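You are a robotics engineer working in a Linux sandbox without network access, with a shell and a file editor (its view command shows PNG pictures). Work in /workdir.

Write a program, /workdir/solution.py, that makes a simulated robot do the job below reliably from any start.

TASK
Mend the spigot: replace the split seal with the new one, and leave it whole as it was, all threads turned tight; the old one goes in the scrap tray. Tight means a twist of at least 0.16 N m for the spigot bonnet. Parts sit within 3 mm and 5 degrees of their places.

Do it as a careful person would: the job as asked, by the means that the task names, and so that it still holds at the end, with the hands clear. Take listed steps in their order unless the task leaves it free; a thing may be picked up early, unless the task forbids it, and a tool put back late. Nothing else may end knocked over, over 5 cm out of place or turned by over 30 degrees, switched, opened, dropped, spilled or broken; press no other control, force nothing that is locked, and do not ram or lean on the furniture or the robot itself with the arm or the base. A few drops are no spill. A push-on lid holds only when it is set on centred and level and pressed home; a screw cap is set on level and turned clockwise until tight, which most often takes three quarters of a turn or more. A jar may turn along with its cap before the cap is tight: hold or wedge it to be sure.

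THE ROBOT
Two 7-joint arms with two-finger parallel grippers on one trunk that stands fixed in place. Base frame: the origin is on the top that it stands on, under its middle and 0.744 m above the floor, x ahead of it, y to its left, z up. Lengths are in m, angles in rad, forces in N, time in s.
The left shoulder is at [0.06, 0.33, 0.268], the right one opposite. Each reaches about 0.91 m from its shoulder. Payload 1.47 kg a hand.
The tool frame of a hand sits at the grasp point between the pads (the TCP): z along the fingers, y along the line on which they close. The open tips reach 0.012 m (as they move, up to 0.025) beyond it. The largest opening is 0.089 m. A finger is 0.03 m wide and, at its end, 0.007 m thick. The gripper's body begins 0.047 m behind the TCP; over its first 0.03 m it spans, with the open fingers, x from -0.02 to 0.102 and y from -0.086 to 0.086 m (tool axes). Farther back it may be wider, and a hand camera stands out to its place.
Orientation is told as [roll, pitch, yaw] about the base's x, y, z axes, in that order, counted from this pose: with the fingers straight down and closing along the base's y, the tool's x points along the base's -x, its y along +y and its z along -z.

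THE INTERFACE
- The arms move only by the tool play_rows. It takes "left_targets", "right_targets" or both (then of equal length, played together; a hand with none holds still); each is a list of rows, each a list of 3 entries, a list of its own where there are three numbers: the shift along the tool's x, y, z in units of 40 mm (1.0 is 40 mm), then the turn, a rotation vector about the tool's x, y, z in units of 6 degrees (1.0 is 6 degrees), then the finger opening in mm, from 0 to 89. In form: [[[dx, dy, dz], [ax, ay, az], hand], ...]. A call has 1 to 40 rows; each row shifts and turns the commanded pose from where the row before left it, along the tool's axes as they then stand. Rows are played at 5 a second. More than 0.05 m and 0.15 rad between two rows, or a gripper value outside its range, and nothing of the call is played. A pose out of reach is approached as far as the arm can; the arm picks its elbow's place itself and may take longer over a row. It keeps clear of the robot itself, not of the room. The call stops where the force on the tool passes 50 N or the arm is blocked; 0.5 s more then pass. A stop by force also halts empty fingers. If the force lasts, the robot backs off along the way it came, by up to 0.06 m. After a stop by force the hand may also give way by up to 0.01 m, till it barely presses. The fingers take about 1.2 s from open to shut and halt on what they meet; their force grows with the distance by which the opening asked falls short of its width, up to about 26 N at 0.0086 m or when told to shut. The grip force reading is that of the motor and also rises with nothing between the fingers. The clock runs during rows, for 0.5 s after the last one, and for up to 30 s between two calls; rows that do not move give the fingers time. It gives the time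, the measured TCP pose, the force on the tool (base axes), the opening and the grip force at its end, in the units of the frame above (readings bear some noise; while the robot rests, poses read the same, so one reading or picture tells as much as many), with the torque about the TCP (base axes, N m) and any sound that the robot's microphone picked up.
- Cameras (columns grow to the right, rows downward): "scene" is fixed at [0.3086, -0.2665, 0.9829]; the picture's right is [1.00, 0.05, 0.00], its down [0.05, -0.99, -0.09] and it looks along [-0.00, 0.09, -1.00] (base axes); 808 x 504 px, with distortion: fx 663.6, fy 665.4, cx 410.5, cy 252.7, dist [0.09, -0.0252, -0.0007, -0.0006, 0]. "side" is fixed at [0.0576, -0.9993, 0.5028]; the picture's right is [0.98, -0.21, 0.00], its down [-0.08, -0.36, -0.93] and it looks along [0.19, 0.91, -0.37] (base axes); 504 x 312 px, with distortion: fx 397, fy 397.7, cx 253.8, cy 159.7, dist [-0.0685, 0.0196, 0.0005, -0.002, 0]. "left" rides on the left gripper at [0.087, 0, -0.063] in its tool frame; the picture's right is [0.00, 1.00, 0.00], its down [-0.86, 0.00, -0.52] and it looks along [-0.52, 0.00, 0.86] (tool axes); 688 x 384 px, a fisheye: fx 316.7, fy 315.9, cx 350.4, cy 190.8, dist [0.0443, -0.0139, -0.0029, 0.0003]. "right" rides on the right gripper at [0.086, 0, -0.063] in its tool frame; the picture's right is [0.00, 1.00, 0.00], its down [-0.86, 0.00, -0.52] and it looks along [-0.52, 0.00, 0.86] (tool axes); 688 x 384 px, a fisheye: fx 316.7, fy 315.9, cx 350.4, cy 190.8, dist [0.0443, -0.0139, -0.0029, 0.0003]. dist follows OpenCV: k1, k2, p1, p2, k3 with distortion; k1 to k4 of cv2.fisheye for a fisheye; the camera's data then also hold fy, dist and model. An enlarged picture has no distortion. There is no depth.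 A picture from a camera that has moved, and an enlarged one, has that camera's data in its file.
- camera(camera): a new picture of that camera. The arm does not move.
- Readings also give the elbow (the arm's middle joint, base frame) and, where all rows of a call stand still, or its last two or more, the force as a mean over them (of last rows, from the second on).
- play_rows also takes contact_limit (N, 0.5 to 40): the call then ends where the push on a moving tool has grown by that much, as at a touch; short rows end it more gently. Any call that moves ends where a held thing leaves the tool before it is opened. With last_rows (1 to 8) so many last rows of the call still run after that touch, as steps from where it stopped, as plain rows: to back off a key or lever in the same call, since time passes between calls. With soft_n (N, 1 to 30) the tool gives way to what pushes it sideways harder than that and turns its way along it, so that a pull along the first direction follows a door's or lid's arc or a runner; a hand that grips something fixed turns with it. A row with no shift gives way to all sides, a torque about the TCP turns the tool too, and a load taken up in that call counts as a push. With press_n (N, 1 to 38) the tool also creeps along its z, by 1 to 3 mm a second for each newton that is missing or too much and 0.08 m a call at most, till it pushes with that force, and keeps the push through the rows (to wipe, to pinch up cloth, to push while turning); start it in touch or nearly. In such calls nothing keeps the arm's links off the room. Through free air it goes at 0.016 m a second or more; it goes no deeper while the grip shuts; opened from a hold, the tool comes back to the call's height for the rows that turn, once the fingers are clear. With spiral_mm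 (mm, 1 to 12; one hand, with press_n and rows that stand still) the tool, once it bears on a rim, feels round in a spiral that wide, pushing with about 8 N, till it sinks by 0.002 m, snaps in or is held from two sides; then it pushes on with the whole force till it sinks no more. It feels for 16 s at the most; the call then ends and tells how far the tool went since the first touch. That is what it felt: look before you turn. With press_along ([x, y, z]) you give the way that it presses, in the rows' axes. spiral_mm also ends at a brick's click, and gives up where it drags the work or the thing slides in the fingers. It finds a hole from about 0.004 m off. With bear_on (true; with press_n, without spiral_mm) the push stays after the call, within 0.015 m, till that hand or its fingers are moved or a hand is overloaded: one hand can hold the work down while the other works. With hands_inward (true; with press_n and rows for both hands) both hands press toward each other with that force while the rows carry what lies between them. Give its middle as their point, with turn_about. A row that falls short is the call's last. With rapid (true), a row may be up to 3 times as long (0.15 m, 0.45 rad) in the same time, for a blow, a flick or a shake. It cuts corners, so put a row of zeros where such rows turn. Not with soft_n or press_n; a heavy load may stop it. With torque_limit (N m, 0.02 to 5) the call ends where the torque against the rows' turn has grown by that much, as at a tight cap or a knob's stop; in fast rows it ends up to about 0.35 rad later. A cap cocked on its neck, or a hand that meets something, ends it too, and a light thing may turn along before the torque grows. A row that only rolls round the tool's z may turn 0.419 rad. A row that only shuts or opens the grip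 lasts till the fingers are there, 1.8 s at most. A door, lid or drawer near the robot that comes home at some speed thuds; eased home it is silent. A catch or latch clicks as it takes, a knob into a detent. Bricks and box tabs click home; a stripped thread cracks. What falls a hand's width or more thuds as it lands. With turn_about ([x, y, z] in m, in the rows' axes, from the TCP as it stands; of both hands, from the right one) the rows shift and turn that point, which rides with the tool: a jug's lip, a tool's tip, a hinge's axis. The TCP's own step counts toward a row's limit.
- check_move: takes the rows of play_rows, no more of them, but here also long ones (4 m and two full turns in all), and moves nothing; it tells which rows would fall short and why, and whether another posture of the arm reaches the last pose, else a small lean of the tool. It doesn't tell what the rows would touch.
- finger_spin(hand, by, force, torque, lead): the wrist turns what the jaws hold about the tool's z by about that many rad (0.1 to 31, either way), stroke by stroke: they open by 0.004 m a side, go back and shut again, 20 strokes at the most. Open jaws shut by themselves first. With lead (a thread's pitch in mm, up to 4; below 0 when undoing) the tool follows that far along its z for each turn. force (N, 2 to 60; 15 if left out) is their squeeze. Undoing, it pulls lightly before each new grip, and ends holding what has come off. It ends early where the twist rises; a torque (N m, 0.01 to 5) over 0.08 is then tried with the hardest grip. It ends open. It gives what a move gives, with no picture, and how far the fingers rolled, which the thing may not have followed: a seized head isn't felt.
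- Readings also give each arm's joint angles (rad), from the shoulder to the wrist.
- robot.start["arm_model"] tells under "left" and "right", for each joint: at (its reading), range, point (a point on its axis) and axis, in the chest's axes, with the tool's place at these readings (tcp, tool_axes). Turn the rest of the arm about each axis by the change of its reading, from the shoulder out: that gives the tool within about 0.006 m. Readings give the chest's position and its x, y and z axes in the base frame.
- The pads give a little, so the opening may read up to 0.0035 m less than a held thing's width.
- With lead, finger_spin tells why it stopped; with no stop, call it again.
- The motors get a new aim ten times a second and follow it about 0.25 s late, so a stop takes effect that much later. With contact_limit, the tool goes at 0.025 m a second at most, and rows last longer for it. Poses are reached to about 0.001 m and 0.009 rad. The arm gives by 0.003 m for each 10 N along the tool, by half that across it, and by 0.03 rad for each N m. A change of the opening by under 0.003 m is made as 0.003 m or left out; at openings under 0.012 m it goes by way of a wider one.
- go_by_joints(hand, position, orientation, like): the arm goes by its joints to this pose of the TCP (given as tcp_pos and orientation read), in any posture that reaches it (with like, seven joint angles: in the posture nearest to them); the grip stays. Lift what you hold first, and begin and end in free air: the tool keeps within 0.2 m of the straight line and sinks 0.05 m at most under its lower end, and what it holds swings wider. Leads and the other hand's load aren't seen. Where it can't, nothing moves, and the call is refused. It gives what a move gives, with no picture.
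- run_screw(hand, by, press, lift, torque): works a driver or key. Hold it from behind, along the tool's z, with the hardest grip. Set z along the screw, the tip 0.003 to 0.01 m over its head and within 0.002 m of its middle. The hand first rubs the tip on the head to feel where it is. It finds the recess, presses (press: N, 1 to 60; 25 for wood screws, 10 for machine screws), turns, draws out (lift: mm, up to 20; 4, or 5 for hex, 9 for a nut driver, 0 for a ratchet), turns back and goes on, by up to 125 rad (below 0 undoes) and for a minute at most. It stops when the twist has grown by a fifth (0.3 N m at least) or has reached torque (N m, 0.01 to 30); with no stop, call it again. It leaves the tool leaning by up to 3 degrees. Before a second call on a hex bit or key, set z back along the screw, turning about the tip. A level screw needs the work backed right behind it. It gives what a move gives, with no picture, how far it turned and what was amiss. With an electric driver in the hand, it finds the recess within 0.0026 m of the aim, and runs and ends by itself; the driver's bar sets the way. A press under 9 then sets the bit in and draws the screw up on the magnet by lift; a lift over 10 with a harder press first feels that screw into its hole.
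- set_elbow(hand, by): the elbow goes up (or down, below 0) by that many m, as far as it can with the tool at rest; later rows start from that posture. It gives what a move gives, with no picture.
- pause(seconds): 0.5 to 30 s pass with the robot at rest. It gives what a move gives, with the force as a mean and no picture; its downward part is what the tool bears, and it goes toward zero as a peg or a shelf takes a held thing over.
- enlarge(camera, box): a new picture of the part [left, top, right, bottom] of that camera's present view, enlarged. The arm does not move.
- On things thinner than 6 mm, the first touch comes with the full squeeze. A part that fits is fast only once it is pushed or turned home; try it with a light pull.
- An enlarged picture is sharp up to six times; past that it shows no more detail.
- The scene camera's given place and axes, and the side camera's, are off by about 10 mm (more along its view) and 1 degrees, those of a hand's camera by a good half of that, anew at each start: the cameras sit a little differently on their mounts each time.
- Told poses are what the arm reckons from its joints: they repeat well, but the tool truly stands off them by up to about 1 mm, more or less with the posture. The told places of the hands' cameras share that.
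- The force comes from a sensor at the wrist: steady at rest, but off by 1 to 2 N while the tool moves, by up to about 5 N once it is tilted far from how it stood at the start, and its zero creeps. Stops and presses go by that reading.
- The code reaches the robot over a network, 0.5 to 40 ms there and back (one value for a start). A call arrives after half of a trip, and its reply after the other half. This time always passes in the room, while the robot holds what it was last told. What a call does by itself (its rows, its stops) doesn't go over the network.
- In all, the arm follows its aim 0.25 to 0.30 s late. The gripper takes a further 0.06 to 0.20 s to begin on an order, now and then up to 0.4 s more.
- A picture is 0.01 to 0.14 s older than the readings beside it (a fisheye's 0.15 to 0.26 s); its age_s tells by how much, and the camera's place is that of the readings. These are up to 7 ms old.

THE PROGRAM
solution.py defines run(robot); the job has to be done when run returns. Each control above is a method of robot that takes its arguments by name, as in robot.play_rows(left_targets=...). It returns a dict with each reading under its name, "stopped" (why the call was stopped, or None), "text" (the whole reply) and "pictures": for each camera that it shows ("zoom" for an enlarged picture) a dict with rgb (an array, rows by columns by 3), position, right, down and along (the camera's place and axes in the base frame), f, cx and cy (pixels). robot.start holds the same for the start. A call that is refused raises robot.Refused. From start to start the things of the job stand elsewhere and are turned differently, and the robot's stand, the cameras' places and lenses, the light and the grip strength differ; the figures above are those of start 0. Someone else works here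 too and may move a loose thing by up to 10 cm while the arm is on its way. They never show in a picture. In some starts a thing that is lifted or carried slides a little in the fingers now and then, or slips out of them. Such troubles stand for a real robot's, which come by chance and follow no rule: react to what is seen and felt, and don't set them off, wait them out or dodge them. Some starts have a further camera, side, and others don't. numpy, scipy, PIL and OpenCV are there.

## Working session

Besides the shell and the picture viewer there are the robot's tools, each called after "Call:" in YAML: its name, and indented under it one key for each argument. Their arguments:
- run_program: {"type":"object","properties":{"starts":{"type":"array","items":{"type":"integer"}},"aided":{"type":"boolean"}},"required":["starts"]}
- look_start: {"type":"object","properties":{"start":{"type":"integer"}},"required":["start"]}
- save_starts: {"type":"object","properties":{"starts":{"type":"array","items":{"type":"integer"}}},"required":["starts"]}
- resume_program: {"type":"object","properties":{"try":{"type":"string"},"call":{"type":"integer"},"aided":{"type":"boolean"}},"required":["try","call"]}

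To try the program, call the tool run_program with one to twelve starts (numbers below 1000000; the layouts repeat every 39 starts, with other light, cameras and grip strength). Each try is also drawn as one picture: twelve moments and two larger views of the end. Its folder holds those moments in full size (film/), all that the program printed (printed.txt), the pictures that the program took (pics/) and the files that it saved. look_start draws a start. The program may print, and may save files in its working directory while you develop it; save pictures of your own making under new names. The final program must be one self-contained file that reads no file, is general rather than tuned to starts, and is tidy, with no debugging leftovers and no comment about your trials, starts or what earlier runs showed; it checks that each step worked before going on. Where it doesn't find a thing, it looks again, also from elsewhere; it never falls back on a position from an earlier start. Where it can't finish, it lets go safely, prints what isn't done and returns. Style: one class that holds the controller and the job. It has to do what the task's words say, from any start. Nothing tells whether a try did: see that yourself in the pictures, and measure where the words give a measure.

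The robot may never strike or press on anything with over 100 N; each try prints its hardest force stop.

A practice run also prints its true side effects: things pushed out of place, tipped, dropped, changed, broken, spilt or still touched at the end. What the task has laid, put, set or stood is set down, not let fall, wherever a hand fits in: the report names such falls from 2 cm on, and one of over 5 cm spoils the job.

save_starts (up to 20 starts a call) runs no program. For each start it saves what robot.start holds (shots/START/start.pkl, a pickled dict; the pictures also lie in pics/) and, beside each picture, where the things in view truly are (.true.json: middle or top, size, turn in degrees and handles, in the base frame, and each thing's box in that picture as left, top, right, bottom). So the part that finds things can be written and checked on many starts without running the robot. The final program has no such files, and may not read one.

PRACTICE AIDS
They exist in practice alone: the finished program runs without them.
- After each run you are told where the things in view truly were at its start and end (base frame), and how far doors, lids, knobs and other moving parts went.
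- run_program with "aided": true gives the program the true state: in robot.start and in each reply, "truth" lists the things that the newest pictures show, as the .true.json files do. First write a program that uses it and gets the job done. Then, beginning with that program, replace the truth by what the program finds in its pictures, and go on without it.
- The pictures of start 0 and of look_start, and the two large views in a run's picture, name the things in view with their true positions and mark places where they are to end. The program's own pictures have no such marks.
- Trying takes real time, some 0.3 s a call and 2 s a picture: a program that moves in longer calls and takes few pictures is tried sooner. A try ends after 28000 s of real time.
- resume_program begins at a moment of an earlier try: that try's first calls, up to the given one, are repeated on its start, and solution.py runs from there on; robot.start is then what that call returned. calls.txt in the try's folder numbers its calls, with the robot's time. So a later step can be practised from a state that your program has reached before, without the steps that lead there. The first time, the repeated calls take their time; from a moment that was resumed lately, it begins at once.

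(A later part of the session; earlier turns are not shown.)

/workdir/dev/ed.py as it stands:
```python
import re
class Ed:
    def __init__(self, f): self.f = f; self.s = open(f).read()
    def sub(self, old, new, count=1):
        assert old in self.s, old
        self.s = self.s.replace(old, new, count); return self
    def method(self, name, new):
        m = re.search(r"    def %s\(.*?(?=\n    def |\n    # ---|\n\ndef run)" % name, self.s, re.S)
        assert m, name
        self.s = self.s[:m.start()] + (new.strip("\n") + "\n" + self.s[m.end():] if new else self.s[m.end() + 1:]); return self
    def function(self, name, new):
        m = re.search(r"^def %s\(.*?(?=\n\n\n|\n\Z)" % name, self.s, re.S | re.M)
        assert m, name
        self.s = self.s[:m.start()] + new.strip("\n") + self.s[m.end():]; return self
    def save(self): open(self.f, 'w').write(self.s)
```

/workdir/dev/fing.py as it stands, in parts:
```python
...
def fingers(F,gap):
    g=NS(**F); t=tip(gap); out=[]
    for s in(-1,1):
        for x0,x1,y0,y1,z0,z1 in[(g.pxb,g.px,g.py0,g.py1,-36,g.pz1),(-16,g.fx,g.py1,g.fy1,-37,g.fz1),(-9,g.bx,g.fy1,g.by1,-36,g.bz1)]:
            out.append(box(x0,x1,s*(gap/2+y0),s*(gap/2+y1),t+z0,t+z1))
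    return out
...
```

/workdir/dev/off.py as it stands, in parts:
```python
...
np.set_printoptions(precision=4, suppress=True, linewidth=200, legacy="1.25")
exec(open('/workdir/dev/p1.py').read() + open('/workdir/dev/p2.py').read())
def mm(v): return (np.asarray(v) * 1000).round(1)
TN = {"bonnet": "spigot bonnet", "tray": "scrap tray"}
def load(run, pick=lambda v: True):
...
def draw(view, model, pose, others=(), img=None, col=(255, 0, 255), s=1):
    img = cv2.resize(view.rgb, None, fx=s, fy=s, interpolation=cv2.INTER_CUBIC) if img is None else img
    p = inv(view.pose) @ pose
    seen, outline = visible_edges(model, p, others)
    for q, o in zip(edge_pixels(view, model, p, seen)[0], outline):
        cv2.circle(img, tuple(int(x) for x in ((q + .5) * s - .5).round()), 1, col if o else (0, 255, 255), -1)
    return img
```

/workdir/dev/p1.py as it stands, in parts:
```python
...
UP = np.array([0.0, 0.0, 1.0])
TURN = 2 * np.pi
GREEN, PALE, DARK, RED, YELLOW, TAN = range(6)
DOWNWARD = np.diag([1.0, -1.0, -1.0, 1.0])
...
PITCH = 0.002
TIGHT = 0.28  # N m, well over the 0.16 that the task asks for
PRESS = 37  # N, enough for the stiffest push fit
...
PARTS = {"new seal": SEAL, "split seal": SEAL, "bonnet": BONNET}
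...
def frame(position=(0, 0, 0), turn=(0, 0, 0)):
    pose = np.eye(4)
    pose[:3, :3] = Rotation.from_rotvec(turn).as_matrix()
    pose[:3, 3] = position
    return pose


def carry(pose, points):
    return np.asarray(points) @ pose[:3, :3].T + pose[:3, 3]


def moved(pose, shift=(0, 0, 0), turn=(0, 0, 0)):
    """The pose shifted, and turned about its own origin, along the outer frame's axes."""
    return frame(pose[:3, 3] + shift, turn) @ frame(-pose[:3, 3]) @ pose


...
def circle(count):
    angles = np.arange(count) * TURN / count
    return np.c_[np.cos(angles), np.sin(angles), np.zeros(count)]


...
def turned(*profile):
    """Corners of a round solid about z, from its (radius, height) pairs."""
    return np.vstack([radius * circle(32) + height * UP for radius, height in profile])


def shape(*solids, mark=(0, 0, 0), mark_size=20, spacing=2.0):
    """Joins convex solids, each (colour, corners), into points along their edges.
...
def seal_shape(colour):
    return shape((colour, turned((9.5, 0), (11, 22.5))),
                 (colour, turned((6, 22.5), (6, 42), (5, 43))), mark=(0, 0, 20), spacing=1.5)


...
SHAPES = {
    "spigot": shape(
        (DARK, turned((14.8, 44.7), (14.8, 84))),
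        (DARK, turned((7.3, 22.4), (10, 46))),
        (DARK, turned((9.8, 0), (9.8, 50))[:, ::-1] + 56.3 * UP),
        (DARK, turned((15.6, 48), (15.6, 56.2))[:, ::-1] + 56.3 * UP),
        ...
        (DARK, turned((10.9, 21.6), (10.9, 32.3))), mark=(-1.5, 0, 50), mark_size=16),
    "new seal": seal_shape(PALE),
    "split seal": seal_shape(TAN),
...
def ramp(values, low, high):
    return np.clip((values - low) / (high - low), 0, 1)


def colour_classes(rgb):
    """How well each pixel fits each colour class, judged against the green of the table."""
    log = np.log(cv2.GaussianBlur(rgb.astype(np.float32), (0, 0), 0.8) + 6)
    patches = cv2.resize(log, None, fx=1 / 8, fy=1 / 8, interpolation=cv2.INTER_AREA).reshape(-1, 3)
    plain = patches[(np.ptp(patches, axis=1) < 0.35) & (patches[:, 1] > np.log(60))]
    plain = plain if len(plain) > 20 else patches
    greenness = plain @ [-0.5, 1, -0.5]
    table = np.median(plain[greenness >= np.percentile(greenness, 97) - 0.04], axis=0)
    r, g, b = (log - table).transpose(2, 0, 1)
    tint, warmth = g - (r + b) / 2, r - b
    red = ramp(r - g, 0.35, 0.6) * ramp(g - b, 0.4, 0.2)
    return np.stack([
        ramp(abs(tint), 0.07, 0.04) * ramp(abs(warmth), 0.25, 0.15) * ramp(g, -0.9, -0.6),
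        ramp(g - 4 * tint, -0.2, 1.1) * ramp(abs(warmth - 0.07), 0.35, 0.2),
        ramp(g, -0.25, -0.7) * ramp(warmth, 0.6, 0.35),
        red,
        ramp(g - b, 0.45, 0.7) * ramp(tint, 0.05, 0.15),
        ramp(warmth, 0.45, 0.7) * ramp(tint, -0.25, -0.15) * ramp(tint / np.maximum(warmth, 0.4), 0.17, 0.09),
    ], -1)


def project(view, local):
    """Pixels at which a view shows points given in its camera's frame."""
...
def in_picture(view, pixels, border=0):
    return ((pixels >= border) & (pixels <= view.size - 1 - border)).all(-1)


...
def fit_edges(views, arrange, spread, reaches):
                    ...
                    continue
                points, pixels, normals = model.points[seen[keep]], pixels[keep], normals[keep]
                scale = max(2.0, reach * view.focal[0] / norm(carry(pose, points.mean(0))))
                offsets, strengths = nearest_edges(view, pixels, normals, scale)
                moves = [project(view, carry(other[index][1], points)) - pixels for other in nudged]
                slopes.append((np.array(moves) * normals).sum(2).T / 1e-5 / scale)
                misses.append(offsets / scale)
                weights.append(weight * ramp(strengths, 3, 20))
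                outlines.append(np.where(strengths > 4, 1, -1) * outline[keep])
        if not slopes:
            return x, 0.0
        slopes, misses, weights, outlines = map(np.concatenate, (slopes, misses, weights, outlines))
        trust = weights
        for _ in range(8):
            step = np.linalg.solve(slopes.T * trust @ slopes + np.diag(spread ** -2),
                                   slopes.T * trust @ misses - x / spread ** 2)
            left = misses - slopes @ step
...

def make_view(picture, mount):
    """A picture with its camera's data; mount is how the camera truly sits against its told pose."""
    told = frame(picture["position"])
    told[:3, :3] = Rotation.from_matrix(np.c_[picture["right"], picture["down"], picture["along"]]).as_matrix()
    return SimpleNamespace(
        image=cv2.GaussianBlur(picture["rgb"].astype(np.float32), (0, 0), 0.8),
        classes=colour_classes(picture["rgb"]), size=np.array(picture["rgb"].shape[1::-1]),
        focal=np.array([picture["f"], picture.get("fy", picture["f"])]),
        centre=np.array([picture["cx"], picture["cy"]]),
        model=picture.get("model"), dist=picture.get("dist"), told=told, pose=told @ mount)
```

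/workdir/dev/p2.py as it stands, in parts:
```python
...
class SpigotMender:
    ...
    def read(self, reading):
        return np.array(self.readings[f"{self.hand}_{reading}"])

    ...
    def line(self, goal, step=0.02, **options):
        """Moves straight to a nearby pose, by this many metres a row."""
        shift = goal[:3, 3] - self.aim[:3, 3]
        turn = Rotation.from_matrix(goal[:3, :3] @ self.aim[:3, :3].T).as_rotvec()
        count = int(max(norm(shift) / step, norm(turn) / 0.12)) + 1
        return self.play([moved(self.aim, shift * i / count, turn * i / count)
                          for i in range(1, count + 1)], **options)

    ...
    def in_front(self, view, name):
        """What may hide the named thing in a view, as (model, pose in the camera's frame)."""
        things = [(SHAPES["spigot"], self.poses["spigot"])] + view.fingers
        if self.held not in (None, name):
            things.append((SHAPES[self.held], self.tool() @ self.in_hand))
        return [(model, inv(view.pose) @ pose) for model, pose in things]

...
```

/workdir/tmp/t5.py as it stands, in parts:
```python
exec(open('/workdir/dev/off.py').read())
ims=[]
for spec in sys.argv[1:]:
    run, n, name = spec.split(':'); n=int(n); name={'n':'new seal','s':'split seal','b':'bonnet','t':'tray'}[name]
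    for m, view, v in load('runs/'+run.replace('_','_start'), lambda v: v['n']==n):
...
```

View /workdir/tmp/m.png

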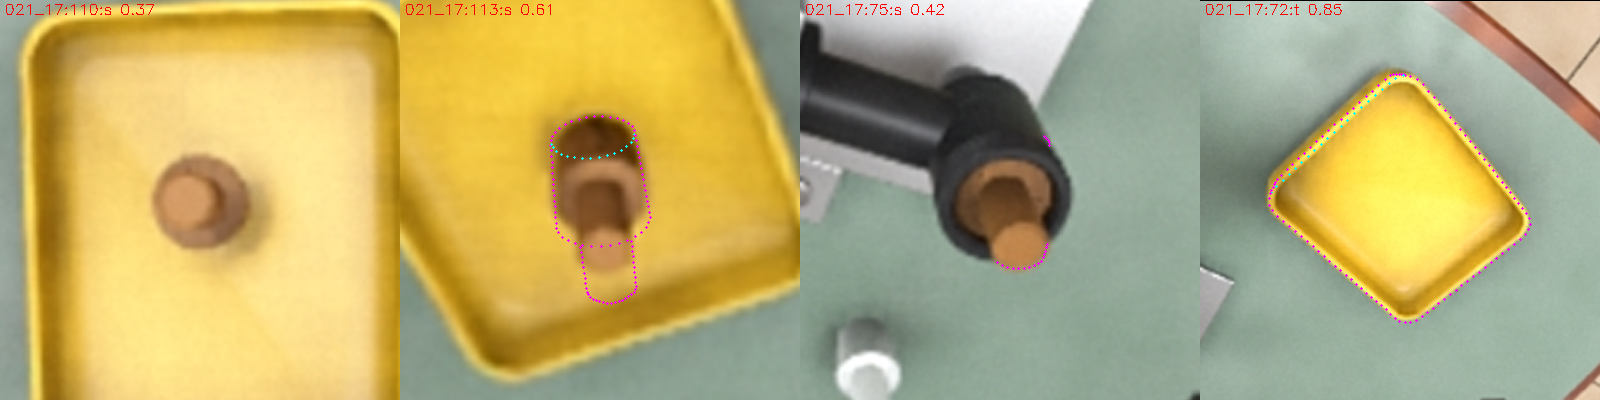

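```bash
cd /workdir && cat > tmp/t6.py <<'E'
exec(open('/workdir/dev/off.py').read())
import matplotlib; matplotlib.use('Agg')
E
python tmp/t6.py; cat > tmp/t6.py <<'E'
exec(open('/workdir/dev/off.py').read())
def feats(rgb):
    log = np.log(cv2.GaussianBlur(rgb.astype(np.float32), (0, 0), 0.8) + 6)
    patches = cv2.resize(log, None, fx=1 / 8, fy=1 / 8, interpolation=cv2.INTER_AREA).reshape(-1, 3)
    plain = patches[(np.ptp(patches, axis=1) < 0.35) & (patches[:, 1] > np.log(60))]
    plain = plain if len(plain) > 20 else patches
    greenness = plain @ [-0.5, 1, -0.5]
    table = np.median(plain[greenness >= np.percentile(greenness, 97) - 0.04], axis=0)
    return log - table, np.exp(table)-6
def mask(view, name, pose, er):
    mk = np.zeros(view.size[::-1], np.uint8); model = SHAPES[name]
    for o in set(model.owners):
        px = project(view, carry(inv(view.pose)@pose, model.points[model.owners==o]))
        cv2.fillConvexPoly(mk, cv2.convexHull(px.round().astype(np.int32)), 1)
    k = np.ones((2*abs(er)+1,)*2, np.uint8)
    return (cv2.erode(mk,k) if er>0 else cv2.dilate(mk,k))>0
rng=np.random.default_rng(0); S={'tray':[], 'split seal':[], 'new seal':[]}
for run in sys.argv[1:]:
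    tabs=[]
    for m, view, v in load(run, lambda v: v.get('asks') and not v['held'] or any(a[0]=='tray' for a in v.get('asks',[]))):
        f, tab = feats(view.rgb); tabs.append(tab.round().astype(int).tolist())
        T=v['truth']; M={}
        fm = np.zeros(view.size[::-1], np.uint8); fs, tool = view.fingers[0]
        for o in set(fs.owners):
            cv2.fillConvexPoly(fm, cv2.convexHull(project(view, carry(inv(view.pose)@tool, fs.points[fs.owners==o])).round().astype(np.int32)), 1)
        fm = cv2.dilate(fm, np.ones((25,25),np.uint8))>0
        for name in ('split seal','new seal','tray'):
            t=T.get(TN.get(name,name))
            if not t or t['tilt']>5 or t['centre'][2]>m.table+0.04: continue
            h = PARTS[name].height/2 if name in PARTS else 0.011
            pose = frame(np.array(t['centre'])-h*UP, np.radians(t['yaw'])*UP)
            mk = mask(view,name,pose,2 if name!='tray' else 5)&~fm
            if name=='tray' and 'split seal' in T:
                mk &= ~mask(view,'split seal',frame(np.array(T['split seal']['centre'])-0.0215*UP),-8)
            p=f[mk]
            if len(p)>20: S[name].append(p[rng.integers(len(p),size=300)])
    print(run, tabs)
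img=np.full((800,1600,3),255,np.uint8)
for name,col in (('tray',(220,200,0)),('split seal',(200,60,0)),('new seal',(0,0,255))):
    r,g,b=np.vstack(S[name]).T; tint=g-(r+b)/2; w=r-b
    for x,y in zip(w,tint): cv2.circle(img,(int(100+x*200),int(500-y*500)),0,col,-1)
    for x,y in zip(w,g): cv2.circle(img,(int(900+x*200),int(300-y*200)),0,col,-1)
for x in np.arange(0,3.1,.5):
    for o in (100,900): cv2.line(img,(int(o+x*200),0),(int(o+x*200),800),(200,200,200)); cv2.putText(img,str(x),(int(o+x*200),790),0,.4,(0,0,0))
for y in np.arange(-.5,1,.1): cv2.line(img,(0,int(500-y*500)),(800,int(500-y*500)),(200,200,200)); cv2.putText(img,f"{y:.1f}",(0,int(500-y*500)),0,.4,(0,0,0))
for y in np.arange(-2,1.5,.5): cv2.line(img,(800,int(300-y*200)),(1600,int(300-y*200)),(200,200,200)); cv2.putText(img,f"{y:.1f}",(800,int(300-y*200)),0,.4,(0,0,0))
Image.fromarray(img).save('tmp/m.png')
E
python tmp/t6.py runs/018_* runs/019_* runs/020_* runs/021_* 2>&1 | cut -c1-420
```

```text
runs/018_start0 []
runs/018_start3 []
runs/018_start33 []
runs/018_start8 []
runs/019_start0 [[135, 154, 138], [110, 127, 113], [107, 123, 109], [101, 117, 104], [105, 122, 108], [82, 95, 85], [88, 102, 91], [87, 101, 90], [97, 113, 100], [141, 160, 145], [155, 172, 157], [148, 166, 151], [144, 160, 147], [122, 140, 125], [134, 152, 138], [150, 171, 154], [148, 167, 152], [151, 172, 155], [149, 167, 153], [142, 162, 146], [139, 157, 144], [147, 168, 151], [156, 175, 161]]
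runs/020_start17 [[148, 168, 153], [140, 159, 145], [131, 150, 135], [130, 149, 134], [115, 130, 119], [146, 164, 150], [142, 163, 147], [138, 158, 143], [136, 155, 140], [144, 162, 149], [155, 175, 160], [145, 165, 150], [141, 159, 146], [145, 164, 150], [134, 153, 138], [140, 157, 145], [143, 162, 148], [142, 162, 147], [139, 159, 144], [132, 148, 137], [137, 155, 141], [138, 157, 142], [139, 159, 144], [143, 160, 
runs/020_start3 [[128, 131, 118], [108, 112, 100], [123, 128, 114], [116, 118, 107], [147, 166, 152], [114, 129, 117], [128, 146, 133], [114, 130, 118], [119, 135, 123], [100, 104, 93], [97, 102, 90], [120, 124, 109], [134, 138, 122], [163, 183, 167], [188, 206, 192]]
runs/020_start33 [[133, 161, 154], [134, 161, 154], [148, 177, 170], [140, 169, 160], [148, 179, 171], [129, 156, 148], [140, 169, 160], [133, 160, 152], [145, 171, 165], [143, 169, 165], [144, 173, 166], [136, 164, 157], [134, 158, 154]]
runs/020_start8 [[161, 181, 167], [127, 147, 131], [114, 132, 118], [120, 138, 124], [161, 183, 167], [165, 188, 172], [167, 190, 174], [169, 193, 175], [117, 136, 122], [121, 140, 126], [115, 134, 120], [108, 126, 112], [153, 173, 156]]
runs/021_start16 [[142, 149, 133], [108, 115, 101], [135, 143, 126], [112, 120, 105], [105, 113, 98], [103, 111, 97], [111, 120, 105], [108, 116, 102], [111, 118, 104], [136, 143, 127], [149, 157, 140], [126, 134, 119], [90, 97, 84], [93, 100, 87], [131, 138, 122]]
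runs/021_start17 [[151, 171, 156], [147, 166, 152], [147, 168, 151], [143, 164, 148], [133, 152, 138], [142, 161, 147], [141, 160, 146], [133, 152, 138], [142, 163, 147], [134, 151, 139], [141, 161, 146], [147, 167, 152], [143, 159, 146]]Traceback (most recent call last):
  File "/workdir/tmp/t6.py", line 2, in <module>
    import matplotlib; matplotlib.use('Agg')
    ^^^^^^^^^^^^^^^^^
ModuleNotFoundError: No module named 'matplotlib'
```

View /workdir/tmp/m.png

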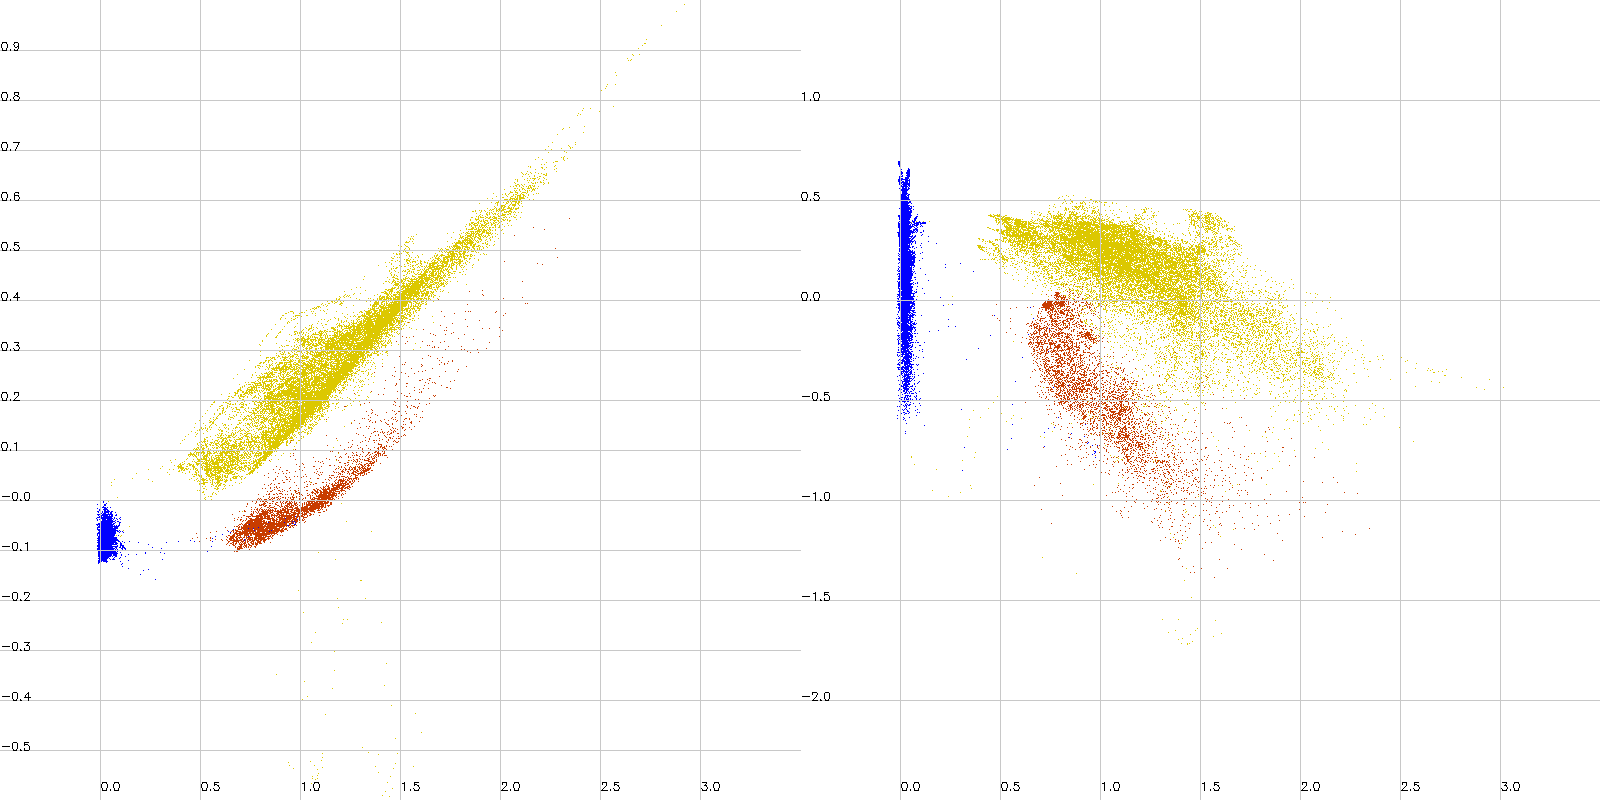

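```bash
cd /workdir && cat > tmp/t7.py <<'E'
exec(open('/workdir/dev/off.py').read())
for run in sys.argv[1:]:
    prev=None
    for m, view, v in load(run, lambda v: v['n']<22):
        if prev is not None and not view.model and prev.model and norm(prev.pose-view.pose)<1e-3:
            uv=np.stack(np.meshgrid(np.arange(10,view.size[0],10),np.arange(10,view.size[1],10)),-1).reshape(-1,2)
            rays=np.c_[(uv-view.centre)/view.focal, np.ones(len(uv))]
            px=project(prev, rays).round().astype(int); ok=in_picture(prev,px)
            a=view.image[uv[ok,1],uv[ok,0]]; b=prev.image[px[ok,1],px[ok,0]]
            print(run[-10:], v['n'], view.size, np.median(a/b,axis=0).round(3), a.mean(0).round())
        prev=view
E
python tmp/t7.py runs/020_start3 runs/021_* runs/019_start0; python - <<'E'
import json,glob
f=sorted(glob.glob('/workdir/runs/021_start17/pics/*zoom*.json'))[:1]; print(open(f[0]).read()[:900])
E
```

```text
020_start3 9 [688 688] [1.163 1.167 1.169] [124. 110.  99.]
020_start3 14 [688 688] [1.088 1.09  1.09 ] [131. 120. 109.]
020_start3 18 [688 688] [0.999 0.998 0.998] [125. 119. 108.]
mismatch runs/021_start16/pics/010_zoom.png
mismatch runs/021_start16/pics/011_left.png
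mismatch runs/021_start16/pics/015_left.png
mismatch runs/021_start16/pics/016_zoom.png
mismatch runs/021_start16/pics/020_left.png
mismatch runs/021_start16/pics/021_zoom.png
mismatch runs/021_start16/pics/025_left.png
mismatch runs/021_start16/pics/026_zoom.png
21_start17 5 [688 688] [1.05  1.049 1.052] [144. 144. 122.]
21_start17 10 [688 688] [1.189 1.187 1.192] [146. 147. 126.]
21_start17 14 [688 688] [0.976 0.975 0.973] [135. 139. 123.]
21_start17 18 [688 688] [1.203 1.202 1.204] [142. 146. 130.]
019_start0 6 [688 688] [0.97  0.971 0.971] [138. 138. 123.]
019_start0 11 [688 688] [0.997 0.997 0.995] [129. 130. 113.]
019_start0 15 [688 688] [1.241 1.231 1.249] [125. 129. 113.]
019_start0 19 [688 688] [0.852 0.854 0.853] [115. 123. 112.]
{"position": [0.382, 0.8175, 0.3352], "right": [-0.1465, 0.9888, -0.0269], "down": [0.749, 0.1286, 0.65], "along": [0.6462, 0.0751, -0.7595], "f": 433.3, "cx": 354.2, "cy": 340.9, "age_s": 0.179}
```

```bash
cd /workdir && grep -H -B5 FINAL runs/02*/log.txt | cut -c1-210; cat > tmp/t8.py <<'E'
exec(open('/workdir/dev/off.py').read())
ims=[]
for run in sys.argv[1:]:
    for m, view, v in load(run, lambda v: v.get('hold')):
        name=v['held']; t=v['truth'].get(TN.get(name,name)); pose=v['tool']@v['in_hand']
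        if not t: continue
        pose=moved(pose, t['centre']-carry(pose,PARTS[name].height/2*UP))
        img=draw(view,SHAPES[name],pose,m.in_front(view,name))
        ims.append(cv2.resize(img[94:594,94:594],(320,320),interpolation=cv2.INTER_AREA))
ims=ims[:10]
while len(ims)%5: ims.append(0*ims[0])
Image.fromarray(np.vstack([np.hstack(ims[i:i+5]) for i in range(0,len(ims),5)])).save('tmp/m.png')
E
python tmp/t8.py runs/021_start16 runs/021_start17
```

```text
runs/020_start3/log.txt-   #324 t=502.6 n=3  xy=[ 214.5 -295.9] h=98.6 sw=1.29 ln=0.01 F=[-0.7, -0.1, -0.2] Tz=0.24 gap=39.2 gf=25.3 
runs/020_start3/log.txt-   #325 t=503.7 n=3  xy=[ 214.5 -295.9] h=98.6 sw=1.25 ln=0.01 F=[-0.7, 0.3, 0.0] Tz=0.23 gap=39.2 gf=24.6 
runs/020_start3/log.txt-   #326 t=504.9 n=3  xy=[ 214.5 -296. ] h=98.6 sw=1.22 ln=0.01 F=[-0.6, 0.1, -0.1] Tz=0.32 gap=39.2 gf=24.6 
runs/020_start3/log.txt-   #327 t=506.4 n=3  xy=[ 214.5 -296. ] h=98.5 sw=1.21 ln=0.01 F=[-0.5, 0.2, -0.2] Tz=0.02 gap=54.5 gf=0.0 
runs/020_start3/log.txt-   #329 t=508.8 n=9  xy=[ 214.3 -295.5] h=200.2 sw=1.21 ln=0.01 F=[-0.3, 0.5, -0.4] Tz=0.02 gap=54.5 gf=0.1 
runs/020_start3/log.txt:   #330 FINAL bonnet dz -0.4 dyaw 5.4 fit 0.84 ERR [-1.4 -0.8  3.2] yaw 89 truetilt 0
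--
runs/020_start33/log.txt-   #203 t=311.1 n=5  xy=[ 482.3 -433.9] h=99.0 sw=-1.35 ln=0.00 F=[0.2, 0.2, 0.2] Tz=0.0 gap=55.2 gf=0.1 
runs/020_start33/log.txt-   #204 t=312.8 n=3  xy=[ 481.9 -434. ] h=99.0 sw=-1.34 ln=0.00 F=[-0.1, 0.3, 0.4] Tz=0.01 gap=39.2 gf=26.8 
runs/020_start33/log.txt-   #205 t=313.9 n=3  xy=[ 481.9 -434. ] h=99.0 sw=-1.37 ln=0.00 F=[-0.1, -0.1, 0.4] Tz=0.29 gap=39.2 gf=26.4 
runs/020_start33/log.txt-   #206 t=315.5 n=3  xy=[ 481.9 -434. ] h=99.0 sw=-1.38 ln=0.00 F=[0.2, 0.2, 0.1] Tz=0.0 gap=55.2 gf=0.2 
runs/020_start33/log.txt-   #208 t=317.9 n=9  xy=[ 482.  -433.6] h=200.1 sw=-1.38 ln=0.00 F=[0.2, 0.1, 0.1] Tz=-0.01 gap=55.2 gf=0.1 
runs/020_start33/log.txt:   #209 FINAL bonnet dz 0.2 dyaw 4.9 fit 0.97 ERR [-0.1  0.2  0.4] yaw 90 truetilt 0
--
runs/020_start8/log.txt-   #411 t=599.0 n=3  xy=[ 161.7 -242.2] h=100.1 sw=1.68 ln=0.00 F=[0.3, -1.2, 0.0] Tz=0.24 gap=38.8 gf=27.7 
runs/020_start8/log.txt-   #412 t=600.1 n=3  xy=[ 161.7 -242.2] h=100.1 sw=1.64 ln=0.00 F=[0.5, -0.7, 0.0] Tz=0.25 gap=38.8 gf=27.8 
runs/020_start8/log.txt-   #413 t=601.3 n=3  xy=[ 161.7 -242.2] h=100.0 sw=1.60 ln=0.00 F=[0.0, -0.6, 0.0] Tz=0.29 gap=38.8 gf=28.2 
runs/020_start8/log.txt-   #414 t=602.8 n=3  xy=[ 161.7 -242.2] h=100.0 sw=1.60 ln=0.00 F=[0.7, -0.3, -0.2] Tz=-0.01 gap=55.3 gf=0.1 
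runs/020_start8/log.txt-   #416 t=605.2 n=9  xy=[ 161.3 -242.3] h=200.3 sw=1.60 ln=0.00 F=[0.5, -0.3, 0.1] Tz=0.0 gap=55.3 gf=0.0 
runs/020_start8/log.txt:   #417 FINAL bonnet dz 1.1 dyaw 3.3 fit 0.81 ERR [-0.6 -0.3  1.6] yaw 88 truetilt 0
--
runs/021_start16/log.txt-   #449 t=645.5 n=3  xy=[ 169.3 -241.4] h=99.5 sw=1.76 ln=0.00 F=[0.1, 0.0, 0.6] Tz=0.28 gap=39.9 gf=27.1 
runs/021_start16/log.txt-   #450 t=646.7 n=3  xy=[ 169.3 -241.5] h=99.5 sw=1.72 ln=0.00 F=[-0.4, 0.0, 0.7] Tz=0.3 gap=39.9 gf=27.4 
runs/021_start16/log.txt-   #451 t=647.8 n=3  xy=[ 169.6 -241.3] h=99.5 sw=1.70 ln=0.00 F=[0.1, 0.3, 0.7] Tz=0.57 gap=39.9 gf=26.5 
runs/021_start16/log.txt-   #452 t=649.3 n=3  xy=[ 169.6 -241.3] h=99.4 sw=1.68 ln=0.00 F=[-0.1, 0.1, 0.4] Tz=0.0 gap=55.9 gf=0.1 
runs/021_start16/log.txt-   #454 t=651.7 n=9  xy=[ 169.5 -241.6] h=200.3 sw=1.68 ln=0.00 F=[0.0, 0.5, 0.5] Tz=-0.01 gap=55.9 gf=0.0 
runs/021_start16/log.txt:   #455 FINAL bonnet dz 0.2 dyaw -2.8 fit 0.88 ERR [ 0.   0.5 -0.3] yaw 90 truetilt 0
--
runs/021_start17/log.txt-   #211 t=327.1 n=3  xy=[512.7 854. ] h=99.8 sw=0.42 ln=0.01 F=[-0.4, 0.5, 0.0] Tz=0.23 gap=38.9 gf=27.3 
runs/021_start17/log.txt-   #212 t=328.2 n=3  xy=[513. 854.] h=99.5 sw=0.38 ln=0.01 F=[-0.6, 0.3, 0.1] Tz=0.26 gap=38.9 gf=27.6 
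runs/021_start17/log.txt-   #213 t=329.4 n=3  xy=[513. 854.] h=99.5 sw=0.35 ln=0.01 F=[-0.5, 0.2, 0.1] Tz=0.28 gap=38.9 gf=27.4 
runs/021_start17/log.txt-   #214 t=331.0 n=3  xy=[513.1 854. ] h=99.5 sw=0.34 ln=0.01 F=[-0.3, 0.5, 0.4] Tz=-0.01 gap=55.1 gf=0.0 
runs/021_start17/log.txt-   #216 t=333.4 n=9  xy=[512.9 854.6] h=199.9 sw=0.34 ln=0.01 F=[-0.4, 0.2, 0.0] Tz=-0.01 gap=55.1 gf=0.0 
runs/021_start17/log.txt:   #217 FINAL bonnet dz 0.1 dyaw -1.2 fit 0.94 ERR [-0.1  0.1 -1. ] yaw 90 truetilt 0
```

View /workdir/tmp/m.png

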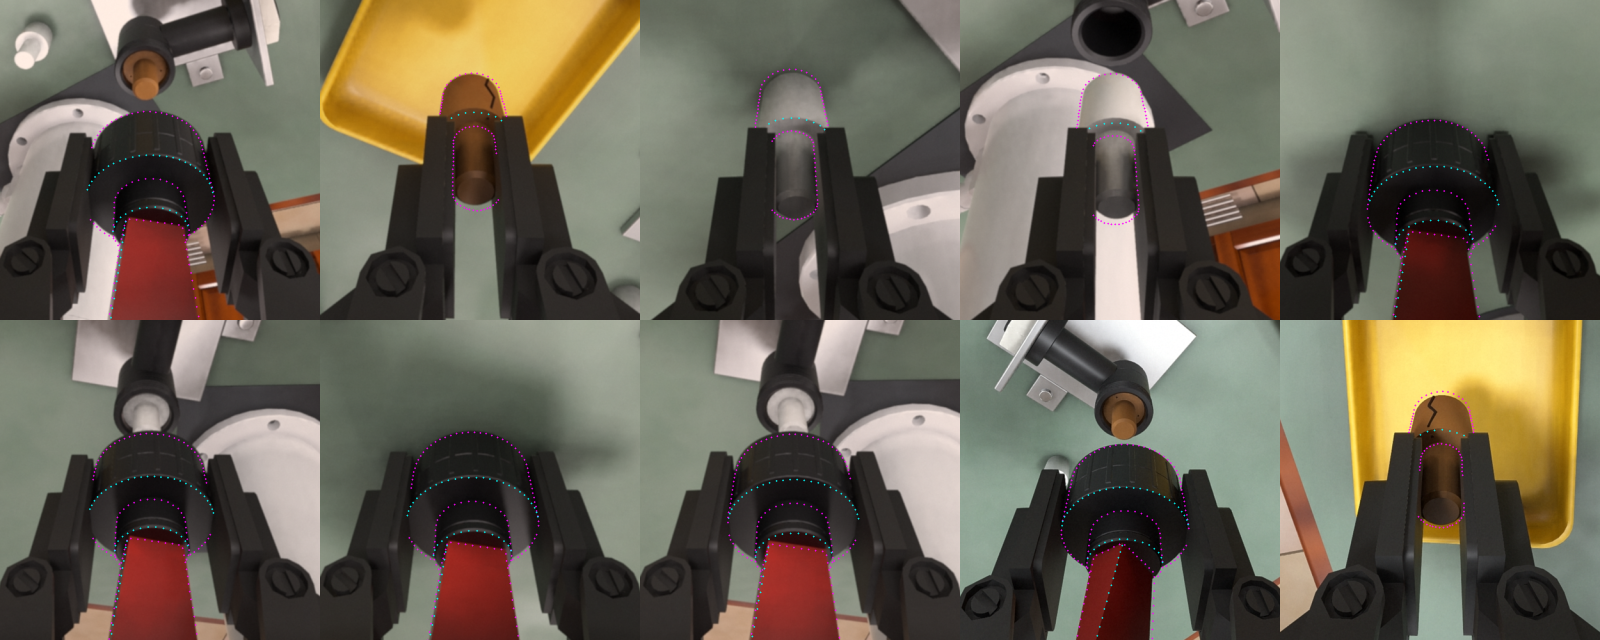

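```bash
cd /workdir && cp dev/p1.py tmp/p1_021.py && cp dev/p2.py tmp/p2_021.py && cat > tmp/e.py <<'E'
import sys; sys.path.insert(0,'dev')
from ed import Ed
e=Ed('dev/p1.py')
e.sub('TIGHT = 0.28  # N m, well over the 0.16 that the task asks for', 'TIGHT, FIRM = 0.2, 0.4  # N m: safely over the 0.16 that the task asks for, and the most that is sought')
e.sub('turned((6, 22.5), (6, 42), (5, 43))', 'turned((6, 22.5), (6, 40.5), (5.2, 42.6))')
e.function('colour_classes', '''
def table_colour(log, usual=None):
    """The green of the table in a picture of log colours, or the usual one if it shows none like that."""
    patches = cv2.resize(log, None, fx=1 / 8, fy=1 / 8, interpolation=cv2.INTER_AREA).reshape(-1, 3)
    plain = patches[(np.ptp(patches, axis=1) < 0.35) & (patches[:, 1] > np.log(60))]
    plain = plain if len(plain) > 20 else patches
    greenness = plain @ [-0.5, 1, -0.5]
    green = np.median(plain[greenness >= np.percentile(greenness, 97) - 0.04], axis=0)
    return green if usual is None or norm(np.diff(green - usual)) < 0.05 else usual


def colour_classes(log):
    """How well each pixel fits each colour class, from its log colour against that of the table."""
    r, g, b = log.transpose(2, 0, 1)
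    tint, warmth = g - (r + b) / 2, r - b
    hue = tint - 0.3 * warmth
    neutral = ramp(abs(warmth - 0.07), 0.35, 0.2)
    return np.stack([
        ramp(abs(tint), 0.07, 0.04) * ramp(abs(warmth), 0.25, 0.15) * ramp(g, -0.9, -0.6),
        neutral * ramp(g - 4 * tint, -0.2, 1.1),
        neutral * (0.6 * ramp(tint, -0.015, -0.06) * ramp(g, -0.9, -0.5) + 0.4 * ramp(g, -0.1, 0.5)),
        ramp(g, -0.25, -0.7) * ramp(warmth, 0.6, 0.35),
        ramp(r - g, 0.35, 0.6) * ramp(g - b, 0.4, 0.2),
        ramp(warmth, 0.3, 0.5) * ramp(hue, -0.24, -0.18) * ramp(tint, -0.03, 0.03),
        ramp(warmth, 0.45, 0.65) * ramp(hue, -0.19, -0.25) * ramp(tint, -0.25, -0.15),
    ], -1)
''')
e.sub('GREEN, PALE, DARK, RED, YELLOW, TAN = range(6)', 'GREEN, PALE, WHITE, DARK, RED, YELLOW, TAN = range(7)')
e.sub('seal_shape(PALE)', 'seal_shape(WHITE)')
e.function('make_view', '''
def make_view(picture, mount=np.eye(4), green=None):
    """A picture with its camera's data; mount is how the camera truly sits against its told pose."""
    told = frame(picture["position"])
    told[:3, :3] = Rotation.from_matrix(np.c_[picture["right"], picture["down"], picture["along"]]).as_matrix()
    image = cv2.GaussianBlur(picture["rgb"].astype(np.float32), (0, 0), 0.8)
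    log = np.log(image + 6)
    green = table_colour(log, green)
    return SimpleNamespace(
        image=image, green=green, classes=colour_classes(log - green), size=np.array(image.shape[1::-1]),
        focal=np.array([picture["f"], picture.get("fy", picture["f"])]),
        centre=np.array([picture["cx"], picture["cy"]]),
        model=picture.get("model"), dist=picture.get("dist"), told=told, pose=told @ mount)
''')
e.sub("outlines.append(np.where(strengths > 4, 1, -1) * outline[keep])", "outlines.append(np.where(strengths > 4, 1, -1) * (outline | (model.colours[seen] != DARK))[keep])")
e.save()
E
python tmp/e.py; tail -c 200 dev/p1.py | cat -A | tail -3; python tmp/t4.py "new seal,split seal,bonnet,tray" F runs/019_* runs/020_* runs/021_* 2>&1 | grep -v mismatch | tail -60; cat tmp/t1.py | head -40
```

```text
([picture["f"], picture.get("fy", picture["f"])]),$
        centre=np.array([picture["cx"], picture["cy"]]),$
        model=picture.get("model"), dist=picture.get("dist"), told=told, pose=told @ mount)$
new seal 32 good pct [0.   0.6  0.67 0.72] bad pct [0.34 0.6  0.71] time 1.5
    ('019_start0', 22, False, 0.43, 0.66, 0.3, 0, 1.4)
    ('019_start0', 108, True, 0, 0.38, 0.3, 0, 1.4)
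    ('019_start0', 111, True, 0.8, 0.58, 0.3, 0, 0.2)
    ('019_start0', 187, True, 0.67, 0.61, 0.3, 0, 1.3)
    ('019_start0', 235, True, 0.71, 0.56, 0.3, 0, 1.3)
    ('019_start0', 283, True, 0.68, 0.71, 0.3, 0, 1.3)
    ('019_start0', 287, True, 0.61, 0.28, 0.04, 0, 0.3)
    ('019_start0', 331, True, 0.69, 0.6, 0.3, 0, 1.3)
    ('019_start0', 335, True, 0.62, 0.3, 0.04, 0, 0.3)
    ('020_start33', 24, True, 0.8, 0.59, 0.3, 0, 0.2)
    ('020_start8', 224, True, 0.59, 0.45, 0.3, 0, 1.3)
    ('021_start16', 252, True, 0.64, 0.33, 0.04, 0, 0.5)
split seal 15 good pct [0.6  0.63 0.75 0.84] bad pct [0.34 0.57 0.82] time 0.6
    ('020_start17', 94, False, 0, 0.59, 0.3, 0, 0.4)
    ('020_start17', 159, True, 0.64, 0.25, 0.04, 86, 0.2)
    ('020_start17', 173, True, 0.64, 0.23, 0.04, 86, 0.2)
    ('020_start17', 184, True, 0.86, 0.67, 0.3, 86, 0.5)
    ('020_start17', 190, True, 0.6, 0.26, 0.04, 86, 0.2)
    ('020_start3', 182, True, 0.83, 0.55, 0.3, 0, 0.1)
    ('020_start33', 77, False, 0, 0.82, 0.3, 0, 0.4)
    ('020_start8', 183, False, 0, 0.55, 0.3, 0, 0.5)
bonnet 19 good pct [0.85 0.85 0.92 0.95] bad pct [0.   0.43 0.51] time 2.0
tray 30 good pct [0.6  0.61 0.74 0.86] bad pct [0.4  0.52 0.58] time 0.1
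    ('019_start0', 72, True, 0.63, 0.4, 0.3, 0, 0.1)
    ('020_start17', 141, True, 0.6, 0.27, 0.3, 0, 0.1)
    ('020_start17', 153, True, 0.6, 0.33, 0.3, 0, 0.1)
    ('020_start33', 74, True, 0.86, 0.55, 0.3, 0, 0.1)
    ('020_start33', 99, True, 0.87, 0.58, 0.3, 0, 0.1)
    ('021_start17', 72, True, 0.82, 0.54, 0.3, 0, 0.1)
import sys,pickle,time; sys.path.insert(0,'dev')
from p1 import *
from layouts import L
np.set_printoptions(precision=3,suppress=True,linewidth=200)
def find_spigot(view,centre,radius):
    to_camera=inv(view.pose); out=[]
    rests=[frame(0.073*UP,a*UP) for a in np.arange(6)*np.pi/6]
    cands=[]
    for sc,pose in spot(view,SHAPES['bonnet'],rests,centre,radius,12):
        if all(norm(pose[:3,3]-p[:3,3])>0.02 for _,p in cands): cands.append((sc,pose))
    shifts=grid(0.002,0.004,0.004,0)
    for sc,pose in cands[:4]:
        best=(-1,None)
        for a in np.arange(48)*TURN/48:
            P=frame(pose[:3,3]-0.073*UP,a*UP)
            s=outline_scores(view,SHAPES['spigot'],to_camera@P,shifts@view.pose[:3,:3],0.003,[(SHAPES['bonnet'],to_camera@pose)])
            if s.max()>best[0]: best=(s.max(),moved(P,shifts[s.argmax()]))
        out.append((sc,*best))
    return sorted(out,key=lambda o:-min(o[0],o[1]*1.3))
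if __name__=='__main__':
  for s in range(39):
    st=pickle.load(open(f'shots/{s}/start.pkl','rb')); t0=time.time()
    v=make_view(st['pictures']['scene'],np.eye(4)); T=L[s]['spigot bonnet']
    o=find_spigot(v,np.array([0.2,0,-0.005]),1.2)
    sp=o[0][2][:3,3]
    line=f"{s} b{o[0][0]:.2f} s{o[0][1]:.2f} e{(sp[:2]-T['centre'][:2])} y{np.degrees(wrap(bearing(o[0][2][:3,0])-np.radians(T['yaw']+90))):.0f} next"+' '.join(f'({a:.2f} {b:.2f})' for a,b,_ in o[1:2])
    off=sp[:2]-T['centre'][:2]
    for n,k,rests in(('tray','scrap tray',[frame(turn=a*UP) for a in np.arange(12)*np.pi/12]),('new seal','new seal',[np.eye(4)])):
        f=spot(v,SHAPES[n],rests,sp,0.3,3 if n=='tray' else 30); c=np.array(L[s][k].get('centre',L[s][k].get('top')))[:2]
        good=[a for a,p in f if norm(p[:2,3]-off-c)<0.02]; bad=[a for a,p in f if norm(p[:2,3]-off-c)>0.05]
        line+=f" | {n} {max(good,default=0):.2f} bad {max(bad,default=0):.2f}"
    print(line,f'{time.time()-t0:.1f}s')
```

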